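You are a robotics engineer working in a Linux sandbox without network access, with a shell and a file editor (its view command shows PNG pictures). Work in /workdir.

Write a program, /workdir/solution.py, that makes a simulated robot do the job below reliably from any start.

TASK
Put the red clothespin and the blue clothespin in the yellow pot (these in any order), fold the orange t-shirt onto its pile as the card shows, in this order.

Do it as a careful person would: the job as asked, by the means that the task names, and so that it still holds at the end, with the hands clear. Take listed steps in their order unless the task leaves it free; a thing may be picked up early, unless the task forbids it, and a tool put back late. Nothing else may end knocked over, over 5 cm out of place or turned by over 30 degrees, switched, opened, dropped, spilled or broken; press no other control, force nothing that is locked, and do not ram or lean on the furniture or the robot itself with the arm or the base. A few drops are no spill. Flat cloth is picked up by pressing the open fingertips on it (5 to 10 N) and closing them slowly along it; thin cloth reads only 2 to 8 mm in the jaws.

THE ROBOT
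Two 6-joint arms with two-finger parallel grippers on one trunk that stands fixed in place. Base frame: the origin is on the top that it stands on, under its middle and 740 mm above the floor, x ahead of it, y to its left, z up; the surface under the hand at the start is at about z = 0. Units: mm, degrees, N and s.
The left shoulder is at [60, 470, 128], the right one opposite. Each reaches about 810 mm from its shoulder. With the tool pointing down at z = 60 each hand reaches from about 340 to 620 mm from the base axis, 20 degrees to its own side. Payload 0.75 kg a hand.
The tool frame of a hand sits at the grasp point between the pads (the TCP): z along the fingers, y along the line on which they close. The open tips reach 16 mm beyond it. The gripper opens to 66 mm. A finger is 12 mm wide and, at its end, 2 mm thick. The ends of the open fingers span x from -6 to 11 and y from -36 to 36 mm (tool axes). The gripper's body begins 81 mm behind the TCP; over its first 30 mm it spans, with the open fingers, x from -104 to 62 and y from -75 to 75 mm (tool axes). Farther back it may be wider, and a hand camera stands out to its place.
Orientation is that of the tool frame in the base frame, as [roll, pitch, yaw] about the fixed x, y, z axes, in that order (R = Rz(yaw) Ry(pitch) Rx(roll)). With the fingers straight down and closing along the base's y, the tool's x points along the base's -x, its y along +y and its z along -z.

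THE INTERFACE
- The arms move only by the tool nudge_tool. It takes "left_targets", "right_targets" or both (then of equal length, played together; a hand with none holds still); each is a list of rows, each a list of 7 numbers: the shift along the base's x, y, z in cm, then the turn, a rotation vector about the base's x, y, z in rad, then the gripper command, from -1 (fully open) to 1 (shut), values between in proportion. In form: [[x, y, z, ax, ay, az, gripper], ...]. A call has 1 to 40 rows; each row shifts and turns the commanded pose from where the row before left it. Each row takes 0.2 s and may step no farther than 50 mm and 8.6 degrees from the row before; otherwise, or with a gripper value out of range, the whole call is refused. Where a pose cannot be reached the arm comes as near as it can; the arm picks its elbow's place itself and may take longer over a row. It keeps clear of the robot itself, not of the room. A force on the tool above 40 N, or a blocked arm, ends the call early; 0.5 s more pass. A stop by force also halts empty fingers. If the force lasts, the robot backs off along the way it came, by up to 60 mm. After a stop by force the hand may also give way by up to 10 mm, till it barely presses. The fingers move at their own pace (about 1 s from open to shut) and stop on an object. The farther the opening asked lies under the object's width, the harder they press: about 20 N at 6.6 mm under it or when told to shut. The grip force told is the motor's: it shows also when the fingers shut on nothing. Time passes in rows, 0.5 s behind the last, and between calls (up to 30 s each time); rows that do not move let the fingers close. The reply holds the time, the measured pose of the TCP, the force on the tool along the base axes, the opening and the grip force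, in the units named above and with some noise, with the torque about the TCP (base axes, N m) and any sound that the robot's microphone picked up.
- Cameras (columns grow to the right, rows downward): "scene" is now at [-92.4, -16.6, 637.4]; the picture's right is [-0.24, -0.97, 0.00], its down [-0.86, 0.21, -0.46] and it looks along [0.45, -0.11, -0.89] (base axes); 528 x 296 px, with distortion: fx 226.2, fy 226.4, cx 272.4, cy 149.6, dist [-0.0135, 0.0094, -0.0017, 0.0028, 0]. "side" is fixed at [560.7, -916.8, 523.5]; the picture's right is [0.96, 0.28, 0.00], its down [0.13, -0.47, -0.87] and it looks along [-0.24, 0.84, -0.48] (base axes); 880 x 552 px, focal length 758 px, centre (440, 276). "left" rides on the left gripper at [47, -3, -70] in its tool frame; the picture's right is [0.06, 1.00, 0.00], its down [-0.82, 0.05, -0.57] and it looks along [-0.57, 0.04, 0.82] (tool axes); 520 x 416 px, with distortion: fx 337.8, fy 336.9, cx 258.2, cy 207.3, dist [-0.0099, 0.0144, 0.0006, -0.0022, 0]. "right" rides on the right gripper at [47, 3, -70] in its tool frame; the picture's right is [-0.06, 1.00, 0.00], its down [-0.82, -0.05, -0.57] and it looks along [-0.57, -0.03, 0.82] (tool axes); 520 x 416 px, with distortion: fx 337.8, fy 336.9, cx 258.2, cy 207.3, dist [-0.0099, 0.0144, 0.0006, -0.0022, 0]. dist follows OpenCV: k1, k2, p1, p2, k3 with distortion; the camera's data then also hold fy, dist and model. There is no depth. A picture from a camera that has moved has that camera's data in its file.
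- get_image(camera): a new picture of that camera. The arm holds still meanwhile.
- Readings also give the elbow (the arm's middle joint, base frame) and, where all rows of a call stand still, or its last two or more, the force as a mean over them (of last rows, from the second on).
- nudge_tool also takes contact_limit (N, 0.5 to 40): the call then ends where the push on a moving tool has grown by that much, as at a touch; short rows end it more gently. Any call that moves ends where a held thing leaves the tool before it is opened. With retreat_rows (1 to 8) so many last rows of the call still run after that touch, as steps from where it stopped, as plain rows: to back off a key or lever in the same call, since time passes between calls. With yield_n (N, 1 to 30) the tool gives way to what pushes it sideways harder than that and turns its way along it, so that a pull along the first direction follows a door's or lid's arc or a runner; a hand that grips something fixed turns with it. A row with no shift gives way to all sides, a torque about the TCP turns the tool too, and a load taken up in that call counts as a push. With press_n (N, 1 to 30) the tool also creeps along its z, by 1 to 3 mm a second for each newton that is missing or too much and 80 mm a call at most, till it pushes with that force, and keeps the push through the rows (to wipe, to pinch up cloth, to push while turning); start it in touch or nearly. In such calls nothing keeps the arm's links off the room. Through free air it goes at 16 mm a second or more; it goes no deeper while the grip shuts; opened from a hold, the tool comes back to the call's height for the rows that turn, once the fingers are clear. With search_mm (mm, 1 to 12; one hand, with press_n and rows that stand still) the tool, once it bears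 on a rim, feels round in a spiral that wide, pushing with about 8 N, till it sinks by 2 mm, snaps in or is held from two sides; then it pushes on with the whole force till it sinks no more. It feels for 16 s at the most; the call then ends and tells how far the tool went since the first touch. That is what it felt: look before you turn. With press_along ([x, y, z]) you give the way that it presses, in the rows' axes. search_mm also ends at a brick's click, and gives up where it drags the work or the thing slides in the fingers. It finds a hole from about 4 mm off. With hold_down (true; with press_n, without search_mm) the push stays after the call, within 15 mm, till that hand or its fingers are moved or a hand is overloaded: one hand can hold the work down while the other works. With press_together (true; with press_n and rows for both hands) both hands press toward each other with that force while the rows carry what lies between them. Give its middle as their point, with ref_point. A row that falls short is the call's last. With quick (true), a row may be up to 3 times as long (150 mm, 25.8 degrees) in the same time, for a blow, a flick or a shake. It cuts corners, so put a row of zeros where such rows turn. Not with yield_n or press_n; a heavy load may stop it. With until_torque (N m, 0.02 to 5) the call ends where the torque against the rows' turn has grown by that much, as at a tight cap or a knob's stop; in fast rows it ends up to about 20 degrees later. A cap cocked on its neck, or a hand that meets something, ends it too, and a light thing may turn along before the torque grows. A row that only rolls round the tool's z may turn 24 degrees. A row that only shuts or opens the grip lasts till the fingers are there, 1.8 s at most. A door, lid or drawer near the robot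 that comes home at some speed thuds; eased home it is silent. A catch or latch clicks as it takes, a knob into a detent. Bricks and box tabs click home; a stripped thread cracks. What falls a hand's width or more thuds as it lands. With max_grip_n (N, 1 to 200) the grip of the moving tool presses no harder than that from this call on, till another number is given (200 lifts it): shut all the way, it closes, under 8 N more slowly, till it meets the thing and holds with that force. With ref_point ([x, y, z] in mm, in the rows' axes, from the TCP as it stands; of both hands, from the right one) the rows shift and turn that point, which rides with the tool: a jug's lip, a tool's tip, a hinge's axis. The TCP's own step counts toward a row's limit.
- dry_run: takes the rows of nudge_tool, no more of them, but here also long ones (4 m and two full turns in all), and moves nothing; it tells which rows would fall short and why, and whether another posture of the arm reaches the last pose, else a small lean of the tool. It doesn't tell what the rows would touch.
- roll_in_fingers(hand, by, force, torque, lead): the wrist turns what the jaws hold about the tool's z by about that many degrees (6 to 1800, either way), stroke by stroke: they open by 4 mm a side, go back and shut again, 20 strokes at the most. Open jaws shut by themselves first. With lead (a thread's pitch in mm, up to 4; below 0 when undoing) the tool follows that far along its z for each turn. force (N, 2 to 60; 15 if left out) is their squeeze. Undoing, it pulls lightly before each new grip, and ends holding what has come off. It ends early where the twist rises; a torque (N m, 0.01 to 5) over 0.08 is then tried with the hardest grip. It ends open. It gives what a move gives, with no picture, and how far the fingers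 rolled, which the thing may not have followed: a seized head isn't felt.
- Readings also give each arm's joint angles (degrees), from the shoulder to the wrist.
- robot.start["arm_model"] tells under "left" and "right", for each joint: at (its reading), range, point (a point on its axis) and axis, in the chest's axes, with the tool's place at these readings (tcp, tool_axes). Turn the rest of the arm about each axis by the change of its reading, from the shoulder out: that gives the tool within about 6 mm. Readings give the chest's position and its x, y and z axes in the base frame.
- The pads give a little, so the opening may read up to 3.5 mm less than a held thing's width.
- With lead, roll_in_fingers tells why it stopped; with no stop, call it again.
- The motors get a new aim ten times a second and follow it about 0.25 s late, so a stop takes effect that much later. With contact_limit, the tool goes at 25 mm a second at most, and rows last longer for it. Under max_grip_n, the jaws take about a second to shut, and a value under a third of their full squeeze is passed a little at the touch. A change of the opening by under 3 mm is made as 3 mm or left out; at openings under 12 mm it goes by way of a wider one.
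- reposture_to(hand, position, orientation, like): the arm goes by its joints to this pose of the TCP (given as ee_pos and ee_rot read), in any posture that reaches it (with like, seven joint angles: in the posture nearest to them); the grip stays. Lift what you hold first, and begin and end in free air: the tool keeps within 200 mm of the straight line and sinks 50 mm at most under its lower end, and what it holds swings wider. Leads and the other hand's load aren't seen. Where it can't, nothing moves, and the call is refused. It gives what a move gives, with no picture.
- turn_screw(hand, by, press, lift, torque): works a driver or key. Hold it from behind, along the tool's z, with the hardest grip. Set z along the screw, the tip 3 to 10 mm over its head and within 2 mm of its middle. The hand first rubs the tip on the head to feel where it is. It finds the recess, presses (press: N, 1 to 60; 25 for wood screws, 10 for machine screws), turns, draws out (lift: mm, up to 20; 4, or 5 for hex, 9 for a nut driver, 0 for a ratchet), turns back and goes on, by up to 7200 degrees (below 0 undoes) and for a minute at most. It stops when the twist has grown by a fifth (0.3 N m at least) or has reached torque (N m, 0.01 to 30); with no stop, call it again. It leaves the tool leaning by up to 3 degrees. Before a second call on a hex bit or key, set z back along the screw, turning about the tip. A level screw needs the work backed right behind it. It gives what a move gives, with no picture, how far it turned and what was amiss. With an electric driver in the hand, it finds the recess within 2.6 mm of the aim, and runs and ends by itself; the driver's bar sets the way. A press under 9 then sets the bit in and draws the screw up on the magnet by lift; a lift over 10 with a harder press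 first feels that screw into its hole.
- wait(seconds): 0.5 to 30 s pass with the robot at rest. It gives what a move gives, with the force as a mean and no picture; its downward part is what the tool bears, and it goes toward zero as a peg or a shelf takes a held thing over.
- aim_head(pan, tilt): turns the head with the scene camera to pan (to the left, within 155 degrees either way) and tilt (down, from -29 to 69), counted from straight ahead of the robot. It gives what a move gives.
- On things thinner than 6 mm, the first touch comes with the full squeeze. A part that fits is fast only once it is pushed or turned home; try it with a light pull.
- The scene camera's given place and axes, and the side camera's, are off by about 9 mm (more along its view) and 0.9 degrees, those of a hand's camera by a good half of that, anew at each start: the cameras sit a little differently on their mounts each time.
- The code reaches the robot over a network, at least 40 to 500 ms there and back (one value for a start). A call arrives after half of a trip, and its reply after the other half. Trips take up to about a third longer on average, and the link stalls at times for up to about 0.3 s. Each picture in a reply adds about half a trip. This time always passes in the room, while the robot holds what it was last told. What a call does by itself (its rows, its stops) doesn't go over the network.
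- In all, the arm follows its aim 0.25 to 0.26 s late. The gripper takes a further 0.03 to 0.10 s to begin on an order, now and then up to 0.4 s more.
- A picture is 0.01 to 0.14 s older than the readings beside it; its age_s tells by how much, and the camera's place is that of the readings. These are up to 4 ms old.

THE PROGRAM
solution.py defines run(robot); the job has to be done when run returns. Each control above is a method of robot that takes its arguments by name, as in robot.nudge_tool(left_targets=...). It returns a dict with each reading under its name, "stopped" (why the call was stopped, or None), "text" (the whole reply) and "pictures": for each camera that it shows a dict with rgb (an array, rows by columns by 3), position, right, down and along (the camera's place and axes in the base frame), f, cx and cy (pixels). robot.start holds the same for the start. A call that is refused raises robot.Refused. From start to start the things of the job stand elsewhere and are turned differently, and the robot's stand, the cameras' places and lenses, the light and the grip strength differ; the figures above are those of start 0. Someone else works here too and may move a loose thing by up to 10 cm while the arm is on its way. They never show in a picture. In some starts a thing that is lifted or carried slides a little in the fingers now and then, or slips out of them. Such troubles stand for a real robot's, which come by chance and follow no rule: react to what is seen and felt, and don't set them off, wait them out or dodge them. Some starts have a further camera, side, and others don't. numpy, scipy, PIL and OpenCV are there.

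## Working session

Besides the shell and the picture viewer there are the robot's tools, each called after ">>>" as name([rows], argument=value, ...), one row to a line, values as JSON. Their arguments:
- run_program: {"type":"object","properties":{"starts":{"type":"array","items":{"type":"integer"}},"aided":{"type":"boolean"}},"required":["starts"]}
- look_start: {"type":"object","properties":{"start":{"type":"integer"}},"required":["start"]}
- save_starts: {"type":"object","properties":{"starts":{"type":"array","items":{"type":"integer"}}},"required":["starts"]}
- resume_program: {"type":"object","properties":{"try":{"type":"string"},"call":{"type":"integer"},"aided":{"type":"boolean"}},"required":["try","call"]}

Start 0 reads:
time_s: 0.0
left_ee_pos: [285.9, -20.8, 185.6]
left_ee_rot: [178.7, -0.6, 179.4]
left_ft_force: [-0.3, 0.8, 0.0]
left_ft_torque: [0.0, -0.01, -0.04]
left_finger_gap: 65.9
left_gripper_force: 0.0
left_joint angles: [65.3, 48.2, 0.0, 22.0, 0.1, 111.3, 64.7]
left_elbow: [170.2, 231.0, 284.0]
right_ee_pos: [293.0, -342.8, 253.9]
right_ee_rot: [-179.6, -0.8, -180.0]
right_ft_force: [-0.3, -0.1, 1.0]
right_ft_torque: [-0.02, -0.01, 0.02]
right_finger_gap: 65.9
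right_gripper_force: 0.0
right_joint angles: [28.6, -17.0, 0.0, 102.9, 0.1, 95.0, 28.5]
right_elbow: [33.0, -484.9, 432.0]
chest position: [-0.0, -0.1, 128.0]
chest axes: [[1.0, -0.0002, 0.0], [0.0002, 1.0, 0.0], [0.0, 0.0, 1.0]]
head pan, tilt: [-13.8, 62.5]
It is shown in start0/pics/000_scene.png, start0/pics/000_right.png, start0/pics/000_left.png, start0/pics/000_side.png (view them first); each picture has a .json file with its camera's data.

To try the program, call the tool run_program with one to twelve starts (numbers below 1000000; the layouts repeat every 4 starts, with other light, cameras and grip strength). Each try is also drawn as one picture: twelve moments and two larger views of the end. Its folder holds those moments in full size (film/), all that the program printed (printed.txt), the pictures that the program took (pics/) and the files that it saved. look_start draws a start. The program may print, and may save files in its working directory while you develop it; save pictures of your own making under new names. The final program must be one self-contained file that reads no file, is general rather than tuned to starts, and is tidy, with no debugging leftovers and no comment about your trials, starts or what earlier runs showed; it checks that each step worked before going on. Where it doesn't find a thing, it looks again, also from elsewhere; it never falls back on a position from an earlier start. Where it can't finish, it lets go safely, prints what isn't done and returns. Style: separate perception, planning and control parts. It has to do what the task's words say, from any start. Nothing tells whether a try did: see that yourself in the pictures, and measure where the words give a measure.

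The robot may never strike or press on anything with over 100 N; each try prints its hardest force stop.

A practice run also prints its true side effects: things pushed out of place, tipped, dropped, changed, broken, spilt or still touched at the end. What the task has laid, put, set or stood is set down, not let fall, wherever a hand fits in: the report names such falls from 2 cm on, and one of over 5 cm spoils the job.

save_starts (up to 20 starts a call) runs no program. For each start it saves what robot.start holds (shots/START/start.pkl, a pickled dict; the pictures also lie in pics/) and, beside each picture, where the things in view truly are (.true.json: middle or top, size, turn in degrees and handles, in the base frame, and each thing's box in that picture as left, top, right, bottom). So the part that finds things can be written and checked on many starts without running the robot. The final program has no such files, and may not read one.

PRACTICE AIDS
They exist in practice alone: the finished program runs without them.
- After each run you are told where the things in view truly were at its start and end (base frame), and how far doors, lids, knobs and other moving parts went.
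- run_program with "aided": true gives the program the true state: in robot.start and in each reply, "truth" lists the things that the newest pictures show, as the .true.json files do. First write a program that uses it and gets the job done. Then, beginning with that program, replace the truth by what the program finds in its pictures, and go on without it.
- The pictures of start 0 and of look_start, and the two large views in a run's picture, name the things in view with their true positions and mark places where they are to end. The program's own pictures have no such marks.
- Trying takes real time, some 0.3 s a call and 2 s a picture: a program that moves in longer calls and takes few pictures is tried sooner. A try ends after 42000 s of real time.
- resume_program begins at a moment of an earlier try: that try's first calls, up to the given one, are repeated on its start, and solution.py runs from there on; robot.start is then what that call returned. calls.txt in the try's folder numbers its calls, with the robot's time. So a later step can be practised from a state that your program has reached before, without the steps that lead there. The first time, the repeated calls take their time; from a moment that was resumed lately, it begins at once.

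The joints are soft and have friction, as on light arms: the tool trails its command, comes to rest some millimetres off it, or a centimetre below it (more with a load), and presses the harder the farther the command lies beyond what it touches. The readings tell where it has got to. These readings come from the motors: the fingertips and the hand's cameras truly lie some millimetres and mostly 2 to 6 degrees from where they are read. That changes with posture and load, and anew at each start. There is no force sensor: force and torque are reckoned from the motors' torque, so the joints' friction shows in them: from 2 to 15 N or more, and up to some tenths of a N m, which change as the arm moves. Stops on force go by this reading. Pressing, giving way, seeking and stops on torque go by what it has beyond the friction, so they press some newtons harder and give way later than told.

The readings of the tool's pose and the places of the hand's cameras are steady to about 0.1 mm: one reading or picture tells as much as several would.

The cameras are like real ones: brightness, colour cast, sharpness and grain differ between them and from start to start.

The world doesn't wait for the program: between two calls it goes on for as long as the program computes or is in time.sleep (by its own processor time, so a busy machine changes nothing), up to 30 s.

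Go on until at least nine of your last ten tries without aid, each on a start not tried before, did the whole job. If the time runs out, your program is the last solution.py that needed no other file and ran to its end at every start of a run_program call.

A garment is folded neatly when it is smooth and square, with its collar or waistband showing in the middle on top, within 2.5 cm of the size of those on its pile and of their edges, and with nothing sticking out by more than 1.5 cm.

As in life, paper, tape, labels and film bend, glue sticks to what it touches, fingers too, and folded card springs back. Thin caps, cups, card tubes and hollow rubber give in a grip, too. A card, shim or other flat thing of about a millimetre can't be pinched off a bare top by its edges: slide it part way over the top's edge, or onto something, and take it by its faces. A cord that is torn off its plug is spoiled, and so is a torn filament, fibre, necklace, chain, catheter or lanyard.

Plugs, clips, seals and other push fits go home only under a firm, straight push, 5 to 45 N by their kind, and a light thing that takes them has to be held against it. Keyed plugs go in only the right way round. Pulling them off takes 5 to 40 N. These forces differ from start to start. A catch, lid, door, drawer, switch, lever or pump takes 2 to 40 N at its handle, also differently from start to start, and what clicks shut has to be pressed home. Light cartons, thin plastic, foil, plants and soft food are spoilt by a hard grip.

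```bash
cd /workdir; ls -laR . | head -60; nproc; python3 -c "import cv2, numpy, scipy; print(cv2.__version__, numpy.__version__, scipy.__version__)"; python3 --version
```

```text
.:
total 16
drwxr-xr-x  4 agent agent 4096 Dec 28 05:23 .
drwxr-xr-x 22 root  root  4096 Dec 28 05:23 ..
drwxr-xr-x  2 agent agent 4096 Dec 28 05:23 pics
drwxr-xr-x  3 agent agent 4096 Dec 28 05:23 start0

./pics:
total 8
drwxr-xr-x 2 agent agent 4096 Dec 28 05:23 .
drwxr-xr-x 4 agent agent 4096 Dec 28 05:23 ..

./start0:
total 12
drwxr-xr-x 3 agent agent 4096 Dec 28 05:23 .
drwxr-xr-x 4 agent agent 4096 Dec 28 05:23 ..
drwxr-xr-x 2 agent agent 4096 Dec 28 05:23 pics

./start0/pics:
total 1384
drwxr-xr-x 2 agent agent   4096 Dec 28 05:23 .
drwxr-xr-x 3 agent agent   4096 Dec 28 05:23 ..
-rw-r--r-- 1 agent agent    273 Jan  1  1970 000_left.json
-rw-r--r-- 1 agent agent 214067 Jan  1  1970 000_left.png
-rw-r--r-- 1 agent agent    273 Jan  1  1970 000_right.json
-rw-r--r-- 1 agent agent 257255 Jan  1  1970 000_right.png
-rw-r--r-- 1 agent agent    275 Jan  1  1970 000_scene.json
-rw-r--r-- 1 agent agent 220525 Jan  1  1970 000_scene.png
-rw-r--r-- 1 agent agent    194 Jan  1  1970 000_side.json
-rw-r--r-- 1 agent agent 694329 Jan  1  1970 000_side.png
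2
4.12.0 2.3.5 1.16.1
Python 3.13.15
```

View /workdir/start0/pics/000_scene.png

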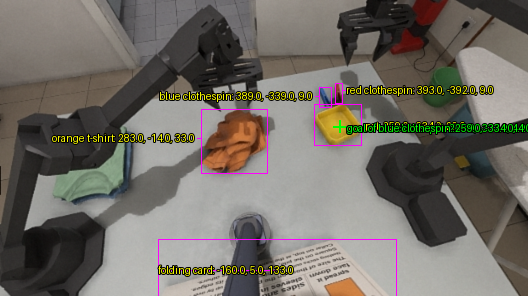

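View /workdir/start0/pics/000_right.png

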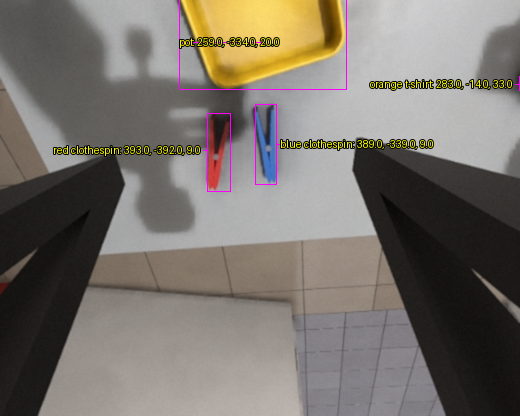

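View /workdir/start0/pics/000_left.png

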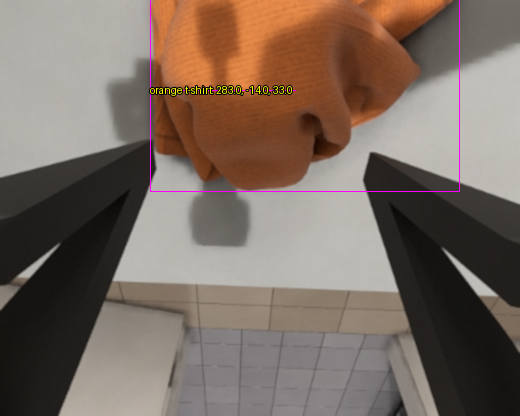

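View /workdir/start0/pics/000_side.png

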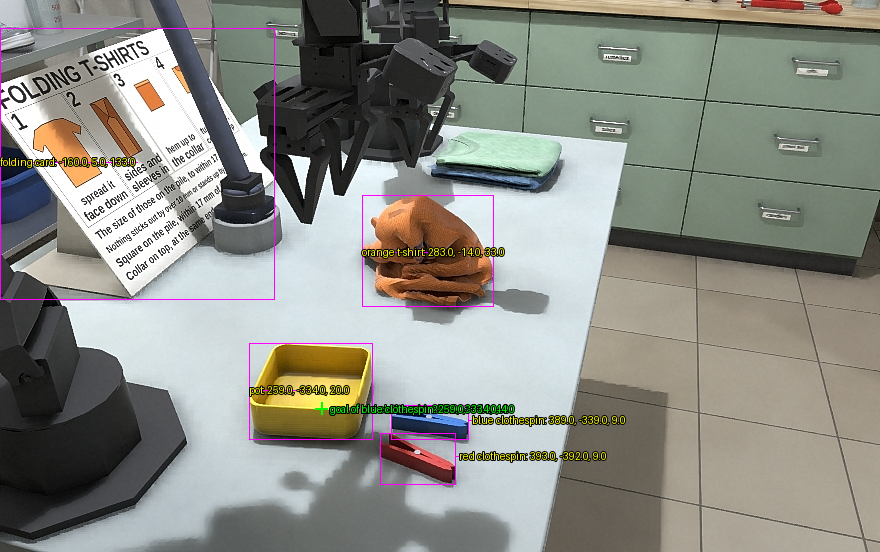

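>>> save_starts(starts=[0,1,2,3,4,5,6,7,8,9,10,11,12,13,14,15,16,17,18,19])

```text
shots/0: start.pkl, pics/000_scene.true.json, pics/000_right.true.json, pics/000_left.true.json, pics/000_side.true.json
shots/1: start.pkl, pics/000_scene.true.json, pics/000_right.true.json, pics/000_left.true.json, pics/000_side.true.json
shots/2: start.pkl, pics/000_scene.true.json, pics/000_right.true.json, pics/000_left.true.json, pics/000_side.true.json
shots/3: start.pkl, pics/000_scene.true.json, pics/000_right.true.json, pics/000_left.true.json, pics/000_side.true.json
shots/4: start.pkl, pics/000_scene.true.json, pics/000_right.true.json, pics/000_left.true.json, pics/000_side.true.json
shots/5: start.pkl, pics/000_scene.true.json, pics/000_right.true.json, pics/000_left.true.json, pics/000_side.true.json
shots/6: start.pkl, pics/000_scene.true.json, pics/000_right.true.json, pics/000_left.true.json, pics/000_side.true.json
shots/7: start.pkl, pics/000_scene.true.json, pics/000_right.true.json, pics/000_left.true.json, pics/000_side.true.json
shots/8: start.pkl, pics/000_scene.true.json, pics/000_right.true.json, pics/000_left.true.json, pics/000_side.true.json
shots/9: start.pkl, pics/000_scene.true.json, pics/000_right.true.json, pics/000_left.true.json, pics/000_side.true.json
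shots/10: start.pkl, pics/000_scene.true.json, pics/000_right.true.json, pics/000_left.true.json, pics/000_side.true.json
shots/11: start.pkl, pics/000_scene.true.json, pics/000_right.true.json, pics/000_left.true.json, pics/000_side.true.json
shots/12: start.pkl, pics/000_scene.true.json, pics/000_right.true.json, pics/000_left.true.json, pics/000_side.true.json
shots/13: start.pkl, pics/000_scene.true.json, pics/000_right.true.json, pics/000_left.true.json, pics/000_side.true.json
shots/14: start.pkl, pics/000_scene.true.json, pics/000_right.true.json, pics/000_left.true.json, pics/000_side.true.json
shots/15: start.pkl, pics/000_scene.true.json, pics/000_right.true.json, pics/000_left.true.json, pics/000_side.true.json
shots/16: start.pkl, pics/000_scene.true.json, pics/000_right.true.json, pics/000_left.true.json, pics/000_side.true.json
shots/17: start.pkl, pics/000_scene.true.json, pics/000_right.true.json, pics/000_left.true.json, pics/000_side.true.json
shots/18: start.pkl, pics/000_scene.true.json, pics/000_right.true.json, pics/000_left.true.json, pics/000_side.true.json
shots/19: start.pkl, pics/000_scene.true.json, pics/000_right.true.json, pics/000_left.true.json, pics/000_side.true.json
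```

>>> look_start(start=1)

```text
time_s: 0.0
left_ee_pos: [394.4, 468.8, 201.6]
left_ee_rot: [179.9, -1.2, 180.0]
left_ft_force: [0.7, 0.2, 0.6]
left_ft_torque: [0.0, -0.06, 0.01]
left_finger_gap: 66.0
left_gripper_force: 0.1
left_joint angles: [0.2, -3.7, 0.0, 99.4, -0.1, 85.5, 0.2]
left_elbow: [99.9, 470.1, 431.1]
right_ee_pos: [351.9, -415.2, 310.1]
right_ee_rot: [-179.7, -1.0, 180.0]
right_ft_force: [-0.4, -0.1, -0.6]
right_ft_torque: [0.01, 0.0, -0.04]
right_finger_gap: 66.0
right_gripper_force: 0.0
right_joint angles: [10.7, -9.3, 0.0, 84.6, -0.1, 105.7, 10.6]
right_elbow: [70.2, -468.0, 434.0]
chest position: [0.0, 0.2, 127.9]
chest axes: [[1.0, -0.0002, 0.0], [0.0002, 1.0, 0.0], [0.0, 0.0, 1.0]]
head pan, tilt: [-25.5, 64.0]
pictures: runs/002_start1/pics/000_scene.png, runs/002_start1/pics/000_right.png, runs/002_start1/pics/000_left.png, runs/002_start1/pics/000_side.png
```

```bash
cd /workdir; cat start0/pics/*.json; ls -R shots | head -40
```

```text
{"position": [239.9, -24.4, 256.9], "right": [-0.0504, 0.9985, 0.0223], "down": [0.8243, 0.029, 0.5654], "along": [0.5639, 0.0469, -0.8245], "f": 337.8, "cx": 258.2, "cy": 207.3, "fy": 336.9, "dist": [-0.0099, 0.0144, 0.0006, -0.0022, 0], "model": "radial", "age_s": 0.039}{"position": [246.2, -340.4, 323.4], "right": [0.058, 0.9982, -0.0097], "down": [0.826, -0.0425, 0.5621], "along": [0.5607, -0.0406, -0.827], "f": 337.8, "cx": 258.2, "cy": 207.3, "fy": 336.9, "dist": [-0.0099, 0.0144, 0.0006, -0.0022, 0], "model": "radial", "age_s": 0.04}{"position": [-92.4, -16.6, 637.4], "right": [-0.2383, -0.9712, 0.0], "down": [-0.8612, 0.2113, -0.4623], "along": [0.4489, -0.1102, -0.8867], "f": 226.2, "cx": 272.4, "cy": 149.6, "fy": 226.4, "dist": [-0.0135, 0.0094, -0.0017, 0.0028, 0], "model": "radial", "age_s": 0.045}{"position":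 [560.7, -916.8, 523.5], "right": [0.9607, 0.2775, 0.0], "down": [0.1345, -0.4655, -0.8748], "along": [-0.2428, 0.8404, -0.4846], "f": 758.3, "cx": 440.0, "cy": 276.0, "age_s": 0.08}shots:
0
1
10
11
12
13
14
15
16
17
18
19
2
3
4
5
6
7
8
9

shots/0:
pics
start.pkl

shots/0/pics:
000_left.json
000_left.png
000_left.true.json
000_right.json
000_right.png
000_right.true.json
000_scene.json
000_scene.png
000_scene.true.json
000_side.json
000_side.png
000_side.true.json
```

```bash
cd /workdir; cat shots/0/pics/*.true.json; python3 -c "
import pickle
d=pickle.load(open('shots/0/start.pkl','rb'))
for k,v in d.items():
    if k=='pictures':
        for c,p in v.items(): print(c,{kk:(vv if kk!='rgb' else vv.shape) for kk,vv in p.items()})
    else: print(k,':',v)
"
```

```text
{"time_s": 0.0, "things": [{"name": "red clothespin", "centre": [393.0, -392.0, 9.0], "size": [18.0, 78.0, 17.0], "yaw": 75.0, "tilt": 0, "foot_top_z": [0.0, 17.0]}, {"name": "yellow pot", "top": [259.0, -334.0, 4.0], "size": [100.0, 100.0], "yaw": 101.0}, {"name": "blue clothespin", "centre": [389.0, -339.0, 9.0], "size": [18.0, 78.0, 17.0], "yaw": 91.0, "tilt": 0, "foot_top_z": [0.0, 17.0]}, {"name": "orange t-shirt", "centre": [283.0, -14.0, 33.0], "corners": [[383.0, -65.0, 4.0], [233.0, 103.0, 9.0], [184.0, 39.0, 37.0], [343.0, -107.0, 12.0]], "top_z": 114.0, "own_corners": [[362.0, -7.0, 1.0], [290.0, -19.0, 1.0], [232.0, 85.0, 1.0], [337.0, -90.0, 1.0]], "lies_open": 0.2, "neck": [197.0, 9.0, 5.0], "box": [150, -5, 459, 191]}, {"name": "pot", "centre": [259.0, -334.0, 20.0], "size": [110.0, 110.0, 40.0], "yaw": 101.0, "tilt": 0, "foot_top_z": [0.0, 40.0]}, {"name": "folding card", "centre": [-160.0, 5.0, 133.0], "size": [420.0, 193.0, 265.0], "yaw": 91.0, "tilt": 0, "foot_top_z": [0.0, 265.0]}]}{"time_s":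 0.0, "things": [{"name": "red clothespin", "centre": [393.0, -392.0, 9.0], "size": [18.0, 78.0, 17.0], "yaw": 75.0, "tilt": 0, "foot_top_z": [0.0, 17.0], "box": [207, 113, 230, 191]}, {"name": "yellow pot", "top": [259.0, -334.0, 4.0], "size": [100.0, 100.0], "yaw": 101.0}, {"name": "blue clothespin", "centre": [389.0, -339.0, 9.0], "size": [18.0, 78.0, 17.0], "yaw": 91.0, "tilt": 0, "foot_top_z": [0.0, 17.0], "box": [255, 104, 276, 184]}, {"name": "orange t-shirt", "centre": [283.0, -14.0, 33.0], "corners": [[383.0, -65.0, 4.0], [233.0, 103.0, 9.0], [184.0, 39.0, 37.0], [343.0, -107.0, 12.0]], "top_z": 114.0, "own_corners": [[362.0, -7.0, 1.0], [290.0, -19.0, 1.0], [232.0, 85.0, 1.0], [337.0, -90.0, 1.0]], "lies_open": 0.2, "neck": [197.0, 9.0, 5.0], "box": [519, 76, 522, 90]}, {"name": "pot", "centre": [259.0, -334.0, 20.0], "size": [110.0, 110.0, 40.0], "yaw": 101.0, "tilt": 0, "foot_top_z": [0.0, 40.0], "box": [179, -5, 346, 89]}, {"name": "folding card", "centre": [-160.0, 5.0, 133.0], "size": [420.0, 193.0, 265.0], "yaw": 91.0, "tilt": 0, "foot_top_z": [0.0, 265.0]}]}{"time_s": 0.0, "things": [{"name": "red clothespin", "centre": [393.0, -392.0, 9.0], "size": [18.0, 78.0, 17.0], "yaw": 75.0, "tilt": 0, "foot_top_z": [0.0, 17.0], "box": [335, 83, 342, 103]}, {"name": "yellow pot", "top": [259.0, -334.0, 4.0], "size": [100.0, 100.0], "yaw": 101.0}, {"name": "blue clothespin", "centre": [389.0, -339.0, 9.0], "size": [18.0, 78.0, 17.0], "yaw": 91.0, "tilt": 0, "foot_top_z": [0.0, 17.0], "box": [319, 87, 331, 107]}, {"name": "orange t-shirt", "centre": [283.0, -14.0, 33.0], "corners": [[383.0, -65.0, 4.0], [233.0, 103.0, 9.0], [184.0, 39.0, 37.0], [343.0, -107.0, 12.0]], "top_z": 114.0, "own_corners": [[362.0, -7.0, 1.0], [290.0, -19.0, 1.0], [232.0, 85.0, 1.0], [337.0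, -90.0, 1.0]], "lies_open": 0.2, "neck": [197.0, 9.0, 5.0], "box": [201, 109, 267, 173]}, {"name": "pot", "centre": [259.0, -334.0, 20.0], "size": [110.0, 110.0, 40.0], "yaw": 101.0, "tilt": 0, "foot_top_z": [0.0, 40.0], "box": [314, 104, 361, 145]}, {"name": "folding card", "centre": [-160.0, 5.0, 133.0], "size": [420.0, 193.0, 265.0], "yaw": 91.0, "tilt": 0, "foot_top_z": [0.0, 265.0], "box": [158, 239, 396, 303]}]}{"time_s": 0.0, "things": [{"name": "red clothespin", "centre": [393.0, -392.0, 9.0], "size": [18.0, 78.0, 17.0], "yaw": 75.0, "tilt": 0, "foot_top_z": [0.0, 17.0], "box": [380, 433, 455, 484]}, {"name": "yellow pot", "top": [259.0, -334.0, 4.0], "size": [100.0, 100.0], "yaw": 101.0}, {"name": "blue clothespin", "centre": [389.0, -339.0, 9.0], "size": [18.0, 78.0, 17.0], "yaw": 91.0, "tilt": 0, "foot_top_z": [0.0, 17.0], "box": [391, 405, 468, 439]}, {"name": "orange t-shirt", "centre": [283.0, -14.0, 33.0], "corners": [[383.0, -65.0, 4.0], [233.0, 103.0, 9.0], [184.0, 39.0, 37.0], [343.0, -107.0, 12.0]], "top_z": 114.0, "own_corners": [[362.0, -7.0, 1.0], [290.0, -19.0, 1.0], [232.0, 85.0, 1.0], [337.0, -90.0, 1.0]], "lies_open": 0.2, "neck": [197.0, 9.0, 5.0], "box": [362, 195, 493, 306]}, {"name": "pot", "centre": [259.0, -334.0, 20.0], "size": [110.0, 110.0, 40.0], "yaw": 101.0, "tilt": 0, "foot_top_z": [0.0, 40.0], "box": [249, 343, 372, 439]}, {"name": "folding card", "centre": [-160.0, 5.0, 133.0], "size": [420.0, 193.0, 265.0], "yaw": 91.0, "tilt": 0, "foot_top_z": [0.0, 265.0], "box": [0, 28, 274, 299]}]}stopped : None
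text : time_s: 0.0
left_ee_pos: [285.9, -20.8, 185.6]
left_ee_rot: [178.7, -0.6, 179.4]
left_ft_force: [-0.3, 0.8, 0.0]
left_ft_torque: [0.0, -0.01, -0.04]
left_finger_gap: 65.9
left_gripper_force: 0.0
left_joint angles: [65.3, 48.2, 0.0, 22.0, 0.1, 111.3, 64.7]
left_elbow: [170.2, 231.0, 284.0]
right_ee_pos: [293.0, -342.8, 253.9]
right_ee_rot: [-179.6, -0.8, -180.0]
right_ft_force: [-0.3, -0.1, 1.0]
right_ft_torque: [-0.02, -0.01, 0.02]
right_finger_gap: 65.9
right_gripper_force: 0.0
right_joint angles: [28.6, -17.0, 0.0, 102.9, 0.1, 95.0, 28.5]
right_elbow: [33.0, -484.9, 432.0]
chest position: [-0.0, -0.1, 128.0]
chest axes: [[1.0, -0.0002, 0.0], [0.0002, 1.0, 0.0], [0.0, 0.0, 1.0]]
head pan, tilt: [-13.8, 62.5]
time_s : 0.0
left_ee_pos : [285.9, -20.8, 185.6]
left_ee_rot : [178.7, -0.6, 179.4]
left_ft_force : [-0.3, 0.8, 0.0]
left_ft_torque : [0.0, -0.01, -0.04]
left_finger_gap : 65.9
left_gripper_force : 0.0
left_joint angles : [65.3, 48.2, 0.0, 22.0, 0.1, 111.3, 64.7]
left_elbow : [170.2, 231.0, 284.0]
right_ee_pos : [293.0, -342.8, 253.9]
right_ee_rot : [-179.6, -0.8, -180.0]
right_ft_force : [-0.3, -0.1, 1.0]
right_ft_torque : [-0.02, -0.01, 0.02]
right_finger_gap : 65.9
right_gripper_force : 0.0
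right_joint angles : [28.6, -17.0, 0.0, 102.9, 0.1, 95.0, 28.5]
right_elbow : [33.0, -484.9, 432.0]
chest position : [-0.0, -0.1, 128.0]
chest axes : [[1.0, -0.0002, 0.0], [0.0002, 1.0, 0.0], [0.0, 0.0, 1.0]]
head pan, tilt : [-13.8, 62.5]
scene {'position': array([-92.4, -16.6, 637.4]), 'right': array([-0.2383, -0.9712,  0.    ]), 'down': array([-0.8612,  0.2113, -0.4623]), 'along': array([ 0.4489, -0.1102, -0.8867]), 'f': 226.2, 'cx': 272.4, 'cy': 149.6, 'fy': 226.4, 'dist': array([-0.0135,  0.0094, -0.0017,  0.0028,  0.    ]), 'model': 'radial', 'age_s': 0.045, 'rgb': (296, 528, 3)}
right {'position': array([ 246.2, -340.4,  323.4]), 'right': array([ 0.058 ,  0.9982, -0.0097]), 'down': array([ 0.826 , -0.0425,  0.5621]), 'along': array([ 0.5607, -0.0406, -0.827 ]), 'f': 337.8, 'cx': 258.2, 'cy': 207.3, 'fy': 336.9, 'dist': array([-0.0099,  0.0144,  0.0006, -0.0022,  0.    ]), 'model': 'radial', 'age_s': 0.04, 'rgb': (416, 520, 3)}
left {'position': array([239.9, -24.4, 256.9]), 'right': array([-0.0504,  0.9985,  0.0223]), 'down': array([0.8243, 0.029 , 0.5654]), 'along': array([ 0.5639,  0.0469, -0.8245]), 'f': 337.8, 'cx': 258.2, 'cy': 207.3, 'fy': 336.9, 'dist': array([-0.0099,  0.0144,  0.0006, -0.0022,  0.    ]), 'model': 'radial', 'age_s': 0.039, 'rgb': (416, 520, 3)}
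side {'position': array([ 560.7, -916.8,  523.5]), 'right': array([0.9607, 0.2775, 0.    ]), 'down': array([ 0.1345, -0.4655, -0.8748]), 'along': array([-0.2428,  0.8404, -0.4846]), 'f': 758.3, 'cx': 440.0, 'cy': 276.0, 'age_s': 0.08, 'rgb': (552, 880, 3)}
arm_model : {'left': {'at': [65.26, 48.17, 0.01, 22.03, 0.05, 111.3, 64.66], 'range': [[-175.0, 175.0], [-104.0, 70.0], [0.0, 0.0], [2.0, 178.0], [-175.0, 175.0], [-105.0, 126.0], [-175.0, 175.0]], 'point': [[60.0, 470.0, -48.0], [60.0, 470.0, 0.0], [60.0, 470.0, 0.0], [170.2, 230.9, 155.7], [248.9, 60.0, 223.5], [288.3, -25.5, 257.4], [287.0, -23.0, 152.7]], 'axis': [[0.0, 0.0, -1.0], [0.9082, 0.4185, 0.0], [0.0, 0.0, 0.0], [0.9082, 0.4185, 0.0], [-0.3937, 0.8545, -0.3388], [0.9084, 0.4182, -0.0009], [0.0117, -0.0234, 0.9997]], 'slides': [False, False, False, False, False, False, False], 'tcp': [286.0, -20.8, 57.7], 'tool_axes': [[-0.9999, 0.0099, 0.0112], [0.0102, 0.9997, 0.0233], [-0.0109, 0.0234, -0.9997]]}, 'right': {'at': [28.59, -16.97, 0.0, 102.92, 0.06, 95.03, 28.49], 'range': [[-175.0, 175.0], [-104.0, 70.0], [0.0, 0.0], [2.0, 178.0], [-175.0, 175.0], [-105.0, 126.0], [-175.0, 175.0]], 'point': [[60.0, -470.0, -48.0], [60.0, -470.0, 0.0], [60.0, -470.0, 0.0], [33.1, -484.6, 304.4], [208.3, -389.2, 318.5], [295.9, -341.4, 325.5], [294.3, -342.2, 220.8]], 'axis': [[0.0, 0.0, 1.0], [-0.4786, 0.878, 0.0], [0.0, 0.0, 0.0], [-0.4786, 0.878, 0.0], [0.8759, 0.4774, 0.0705], [-0.4786, 0.878, 0.001], [-0.0156, -0.0074, -0.9999]], 'slides': [False, False, False, False, False, False, False], 'tcp': [292.9, -342.9, 125.8], 'tool_axes': [[-0.9999, -0.001, 0.0148], [-0.0011, 1.0, -0.0074], [-0.0148, -0.0074, -0.9999]]}}
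```

```bash
cd /workdir; mkdir -p tmp; python3 -c "
import cv2,numpy as np
ims=[cv2.resize(cv2.imread(f'shots/{i}/pics/000_side.png'),(660,414)) for i in range(9)]
cv2.imwrite('tmp/a.png',np.vstack([np.hstack(ims[i*3:i*3+3]) for i in range(3)]))
ims=[cv2.imread(f'shots/{i}/pics/000_scene.png') for i in range(20)]
cv2.imwrite('tmp/b.png',np.vstack([np.hstack(ims[i*4:i*4+4]) for i in range(5)]))
"
```

```text
(no output)
```

View /workdir/tmp/a.png

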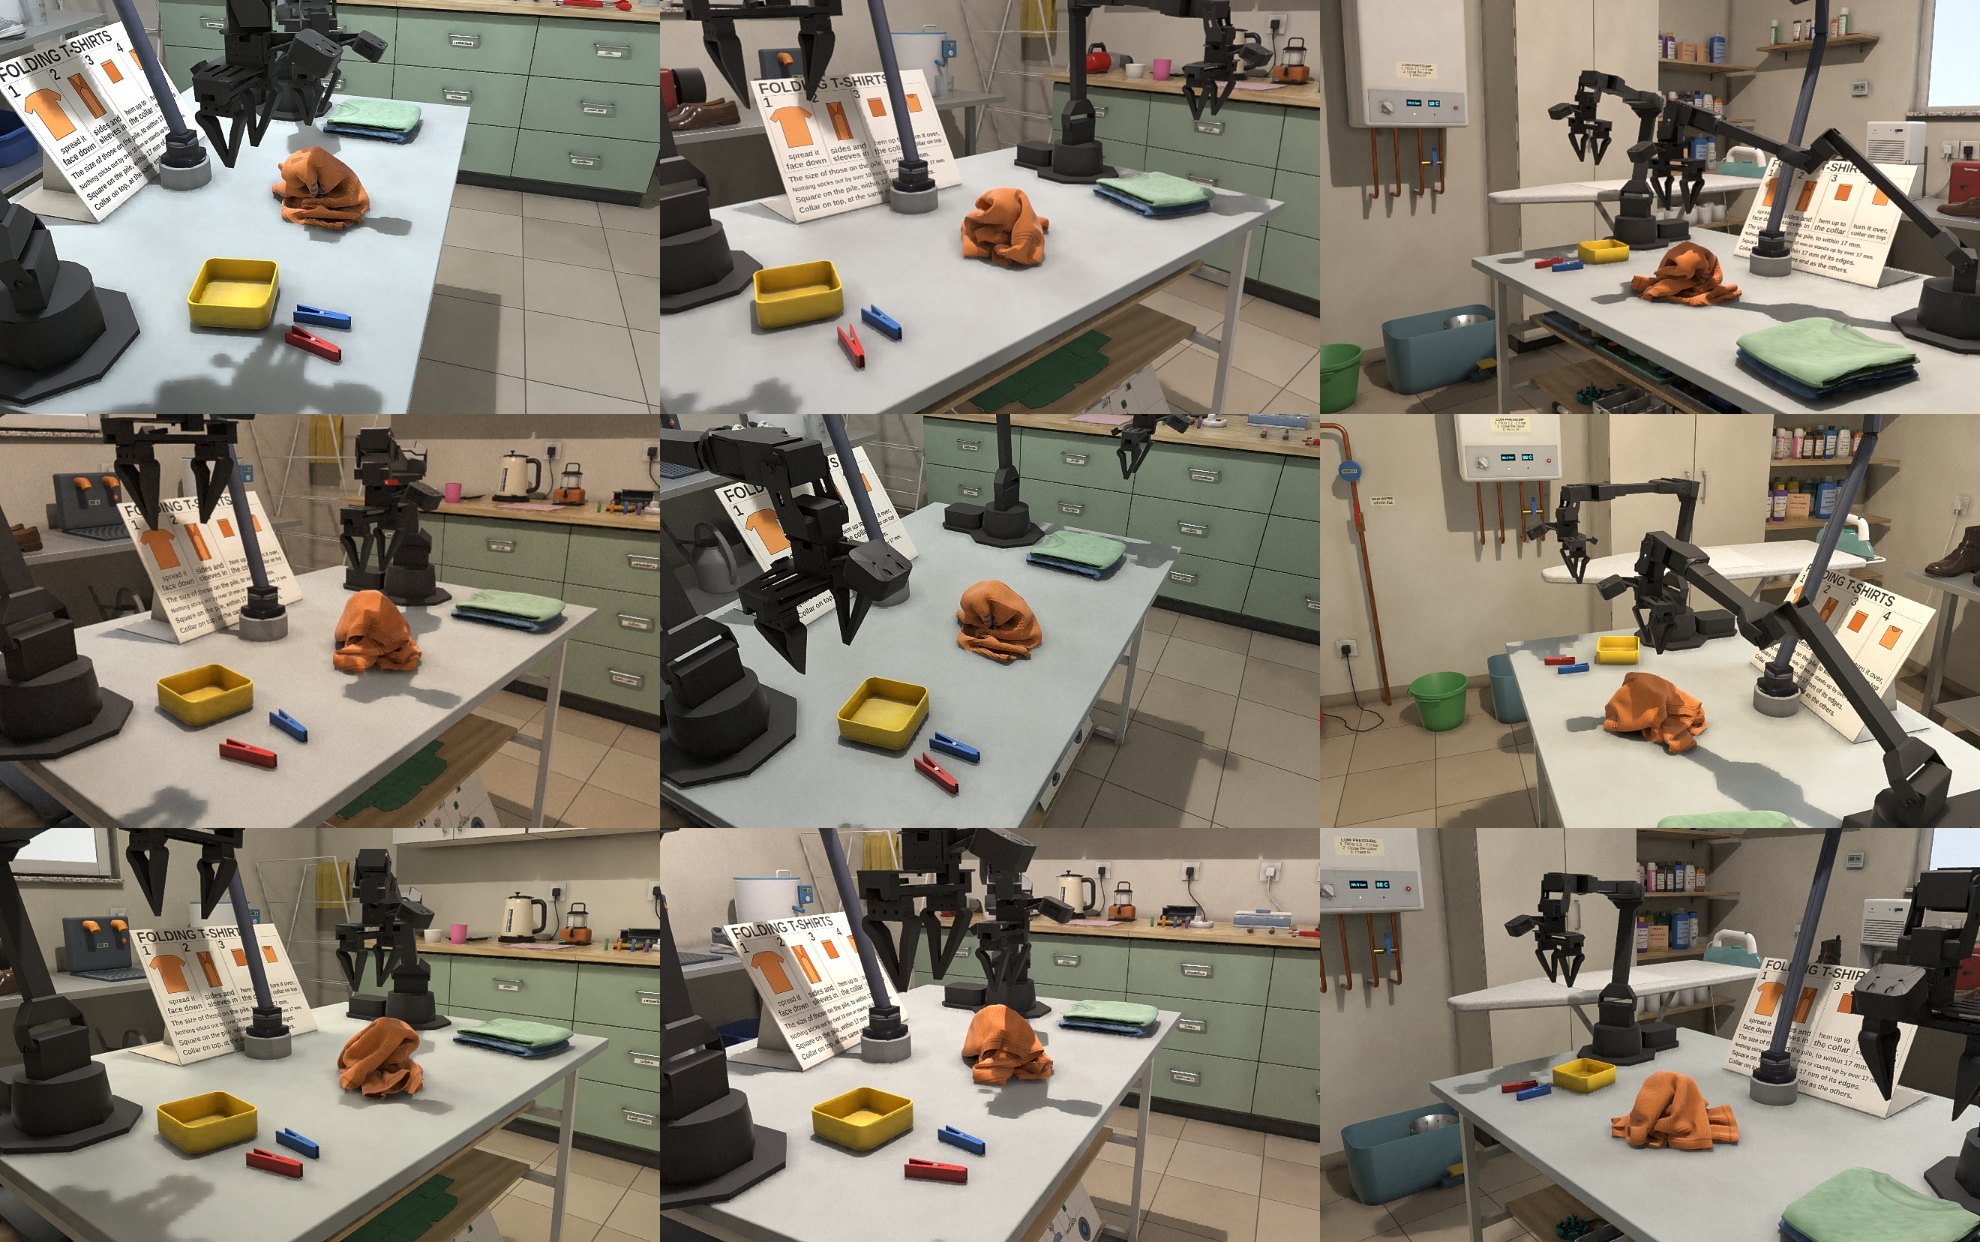

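View /workdir/tmp/b.png

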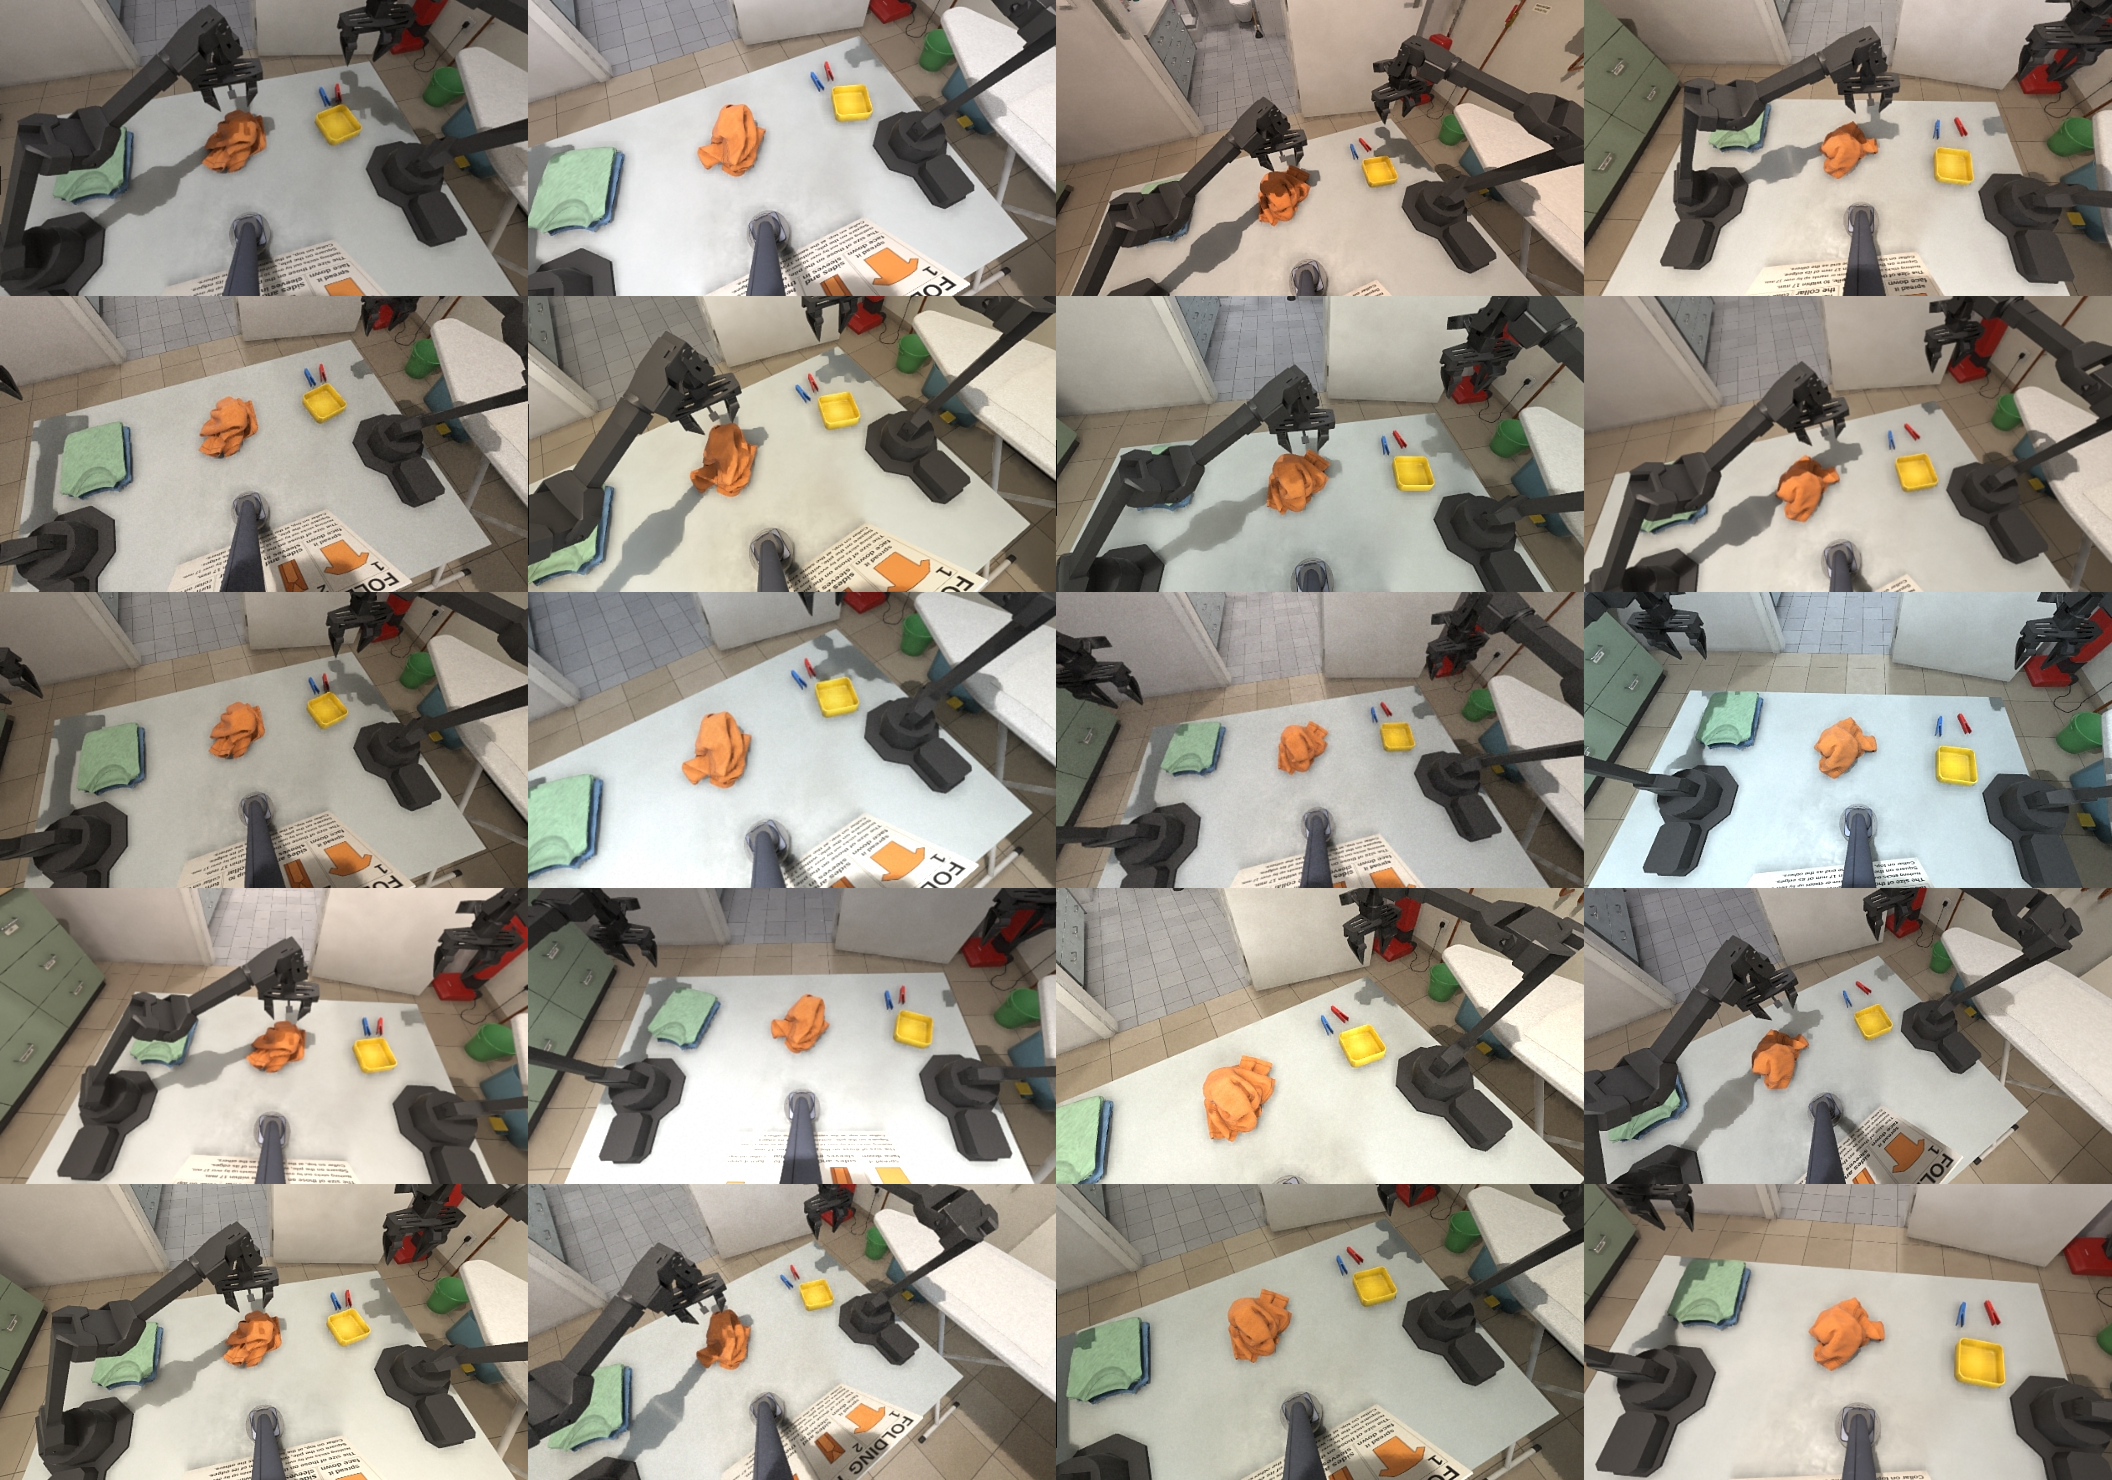

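```bash
cd /workdir; python3 -c "
import cv2,numpy as np,json
out=[]
for i in [0,1,2,6,8,10,11,13,15]:
    im=cv2.imread(f'shots/{i}/pics/000_side.png')
    if im is None: continue
    t=json.load(open(f'shots/{i}/pics/000_side.true.json'))
    b=[x for x in t['things'] if x['name']=='folding card'][0].get('box')
    if not b: continue
    c=im[max(0,b[1]):b[3],max(0,b[0]):b[2]]
    out.append(cv2.resize(c,(640,520),interpolation=cv2.INTER_CUBIC))
while len(out)<6: out.append(out[0]*0)
cv2.imwrite('tmp/a.png',np.vstack([np.hstack(out[i*3:i*3+3]) for i in range(2)]))
for i in range(20):
    t=json.load(open(f'shots/{i}/pics/000_scene.true.json'))
    if i<5:
        for x in t['things']: print(i,x)
import pickle,os
for i in range(20):
    d=pickle.load(open(f'shots/{i}/start.pkl','rb'));p=d['pictures']
    print(i,list(p),p['scene']['position'],p['scene']['f'],p['scene']['rgb'].shape,d['head pan, tilt'],p['left']['f'],p['left']['rgb'].shape)
"
```

```text
Traceback (most recent call last):
  File "<string>", line 8, in <module>
    b=[x for x in t['things'] if x['name']=='folding card'][0].get('box')
      ~~~~~~~~~~~~~~~~~~~~~~~~~~~~~~~~~~~~~~~~~~~~~~~~~~~~~^^^
IndexError: list index out of range
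```

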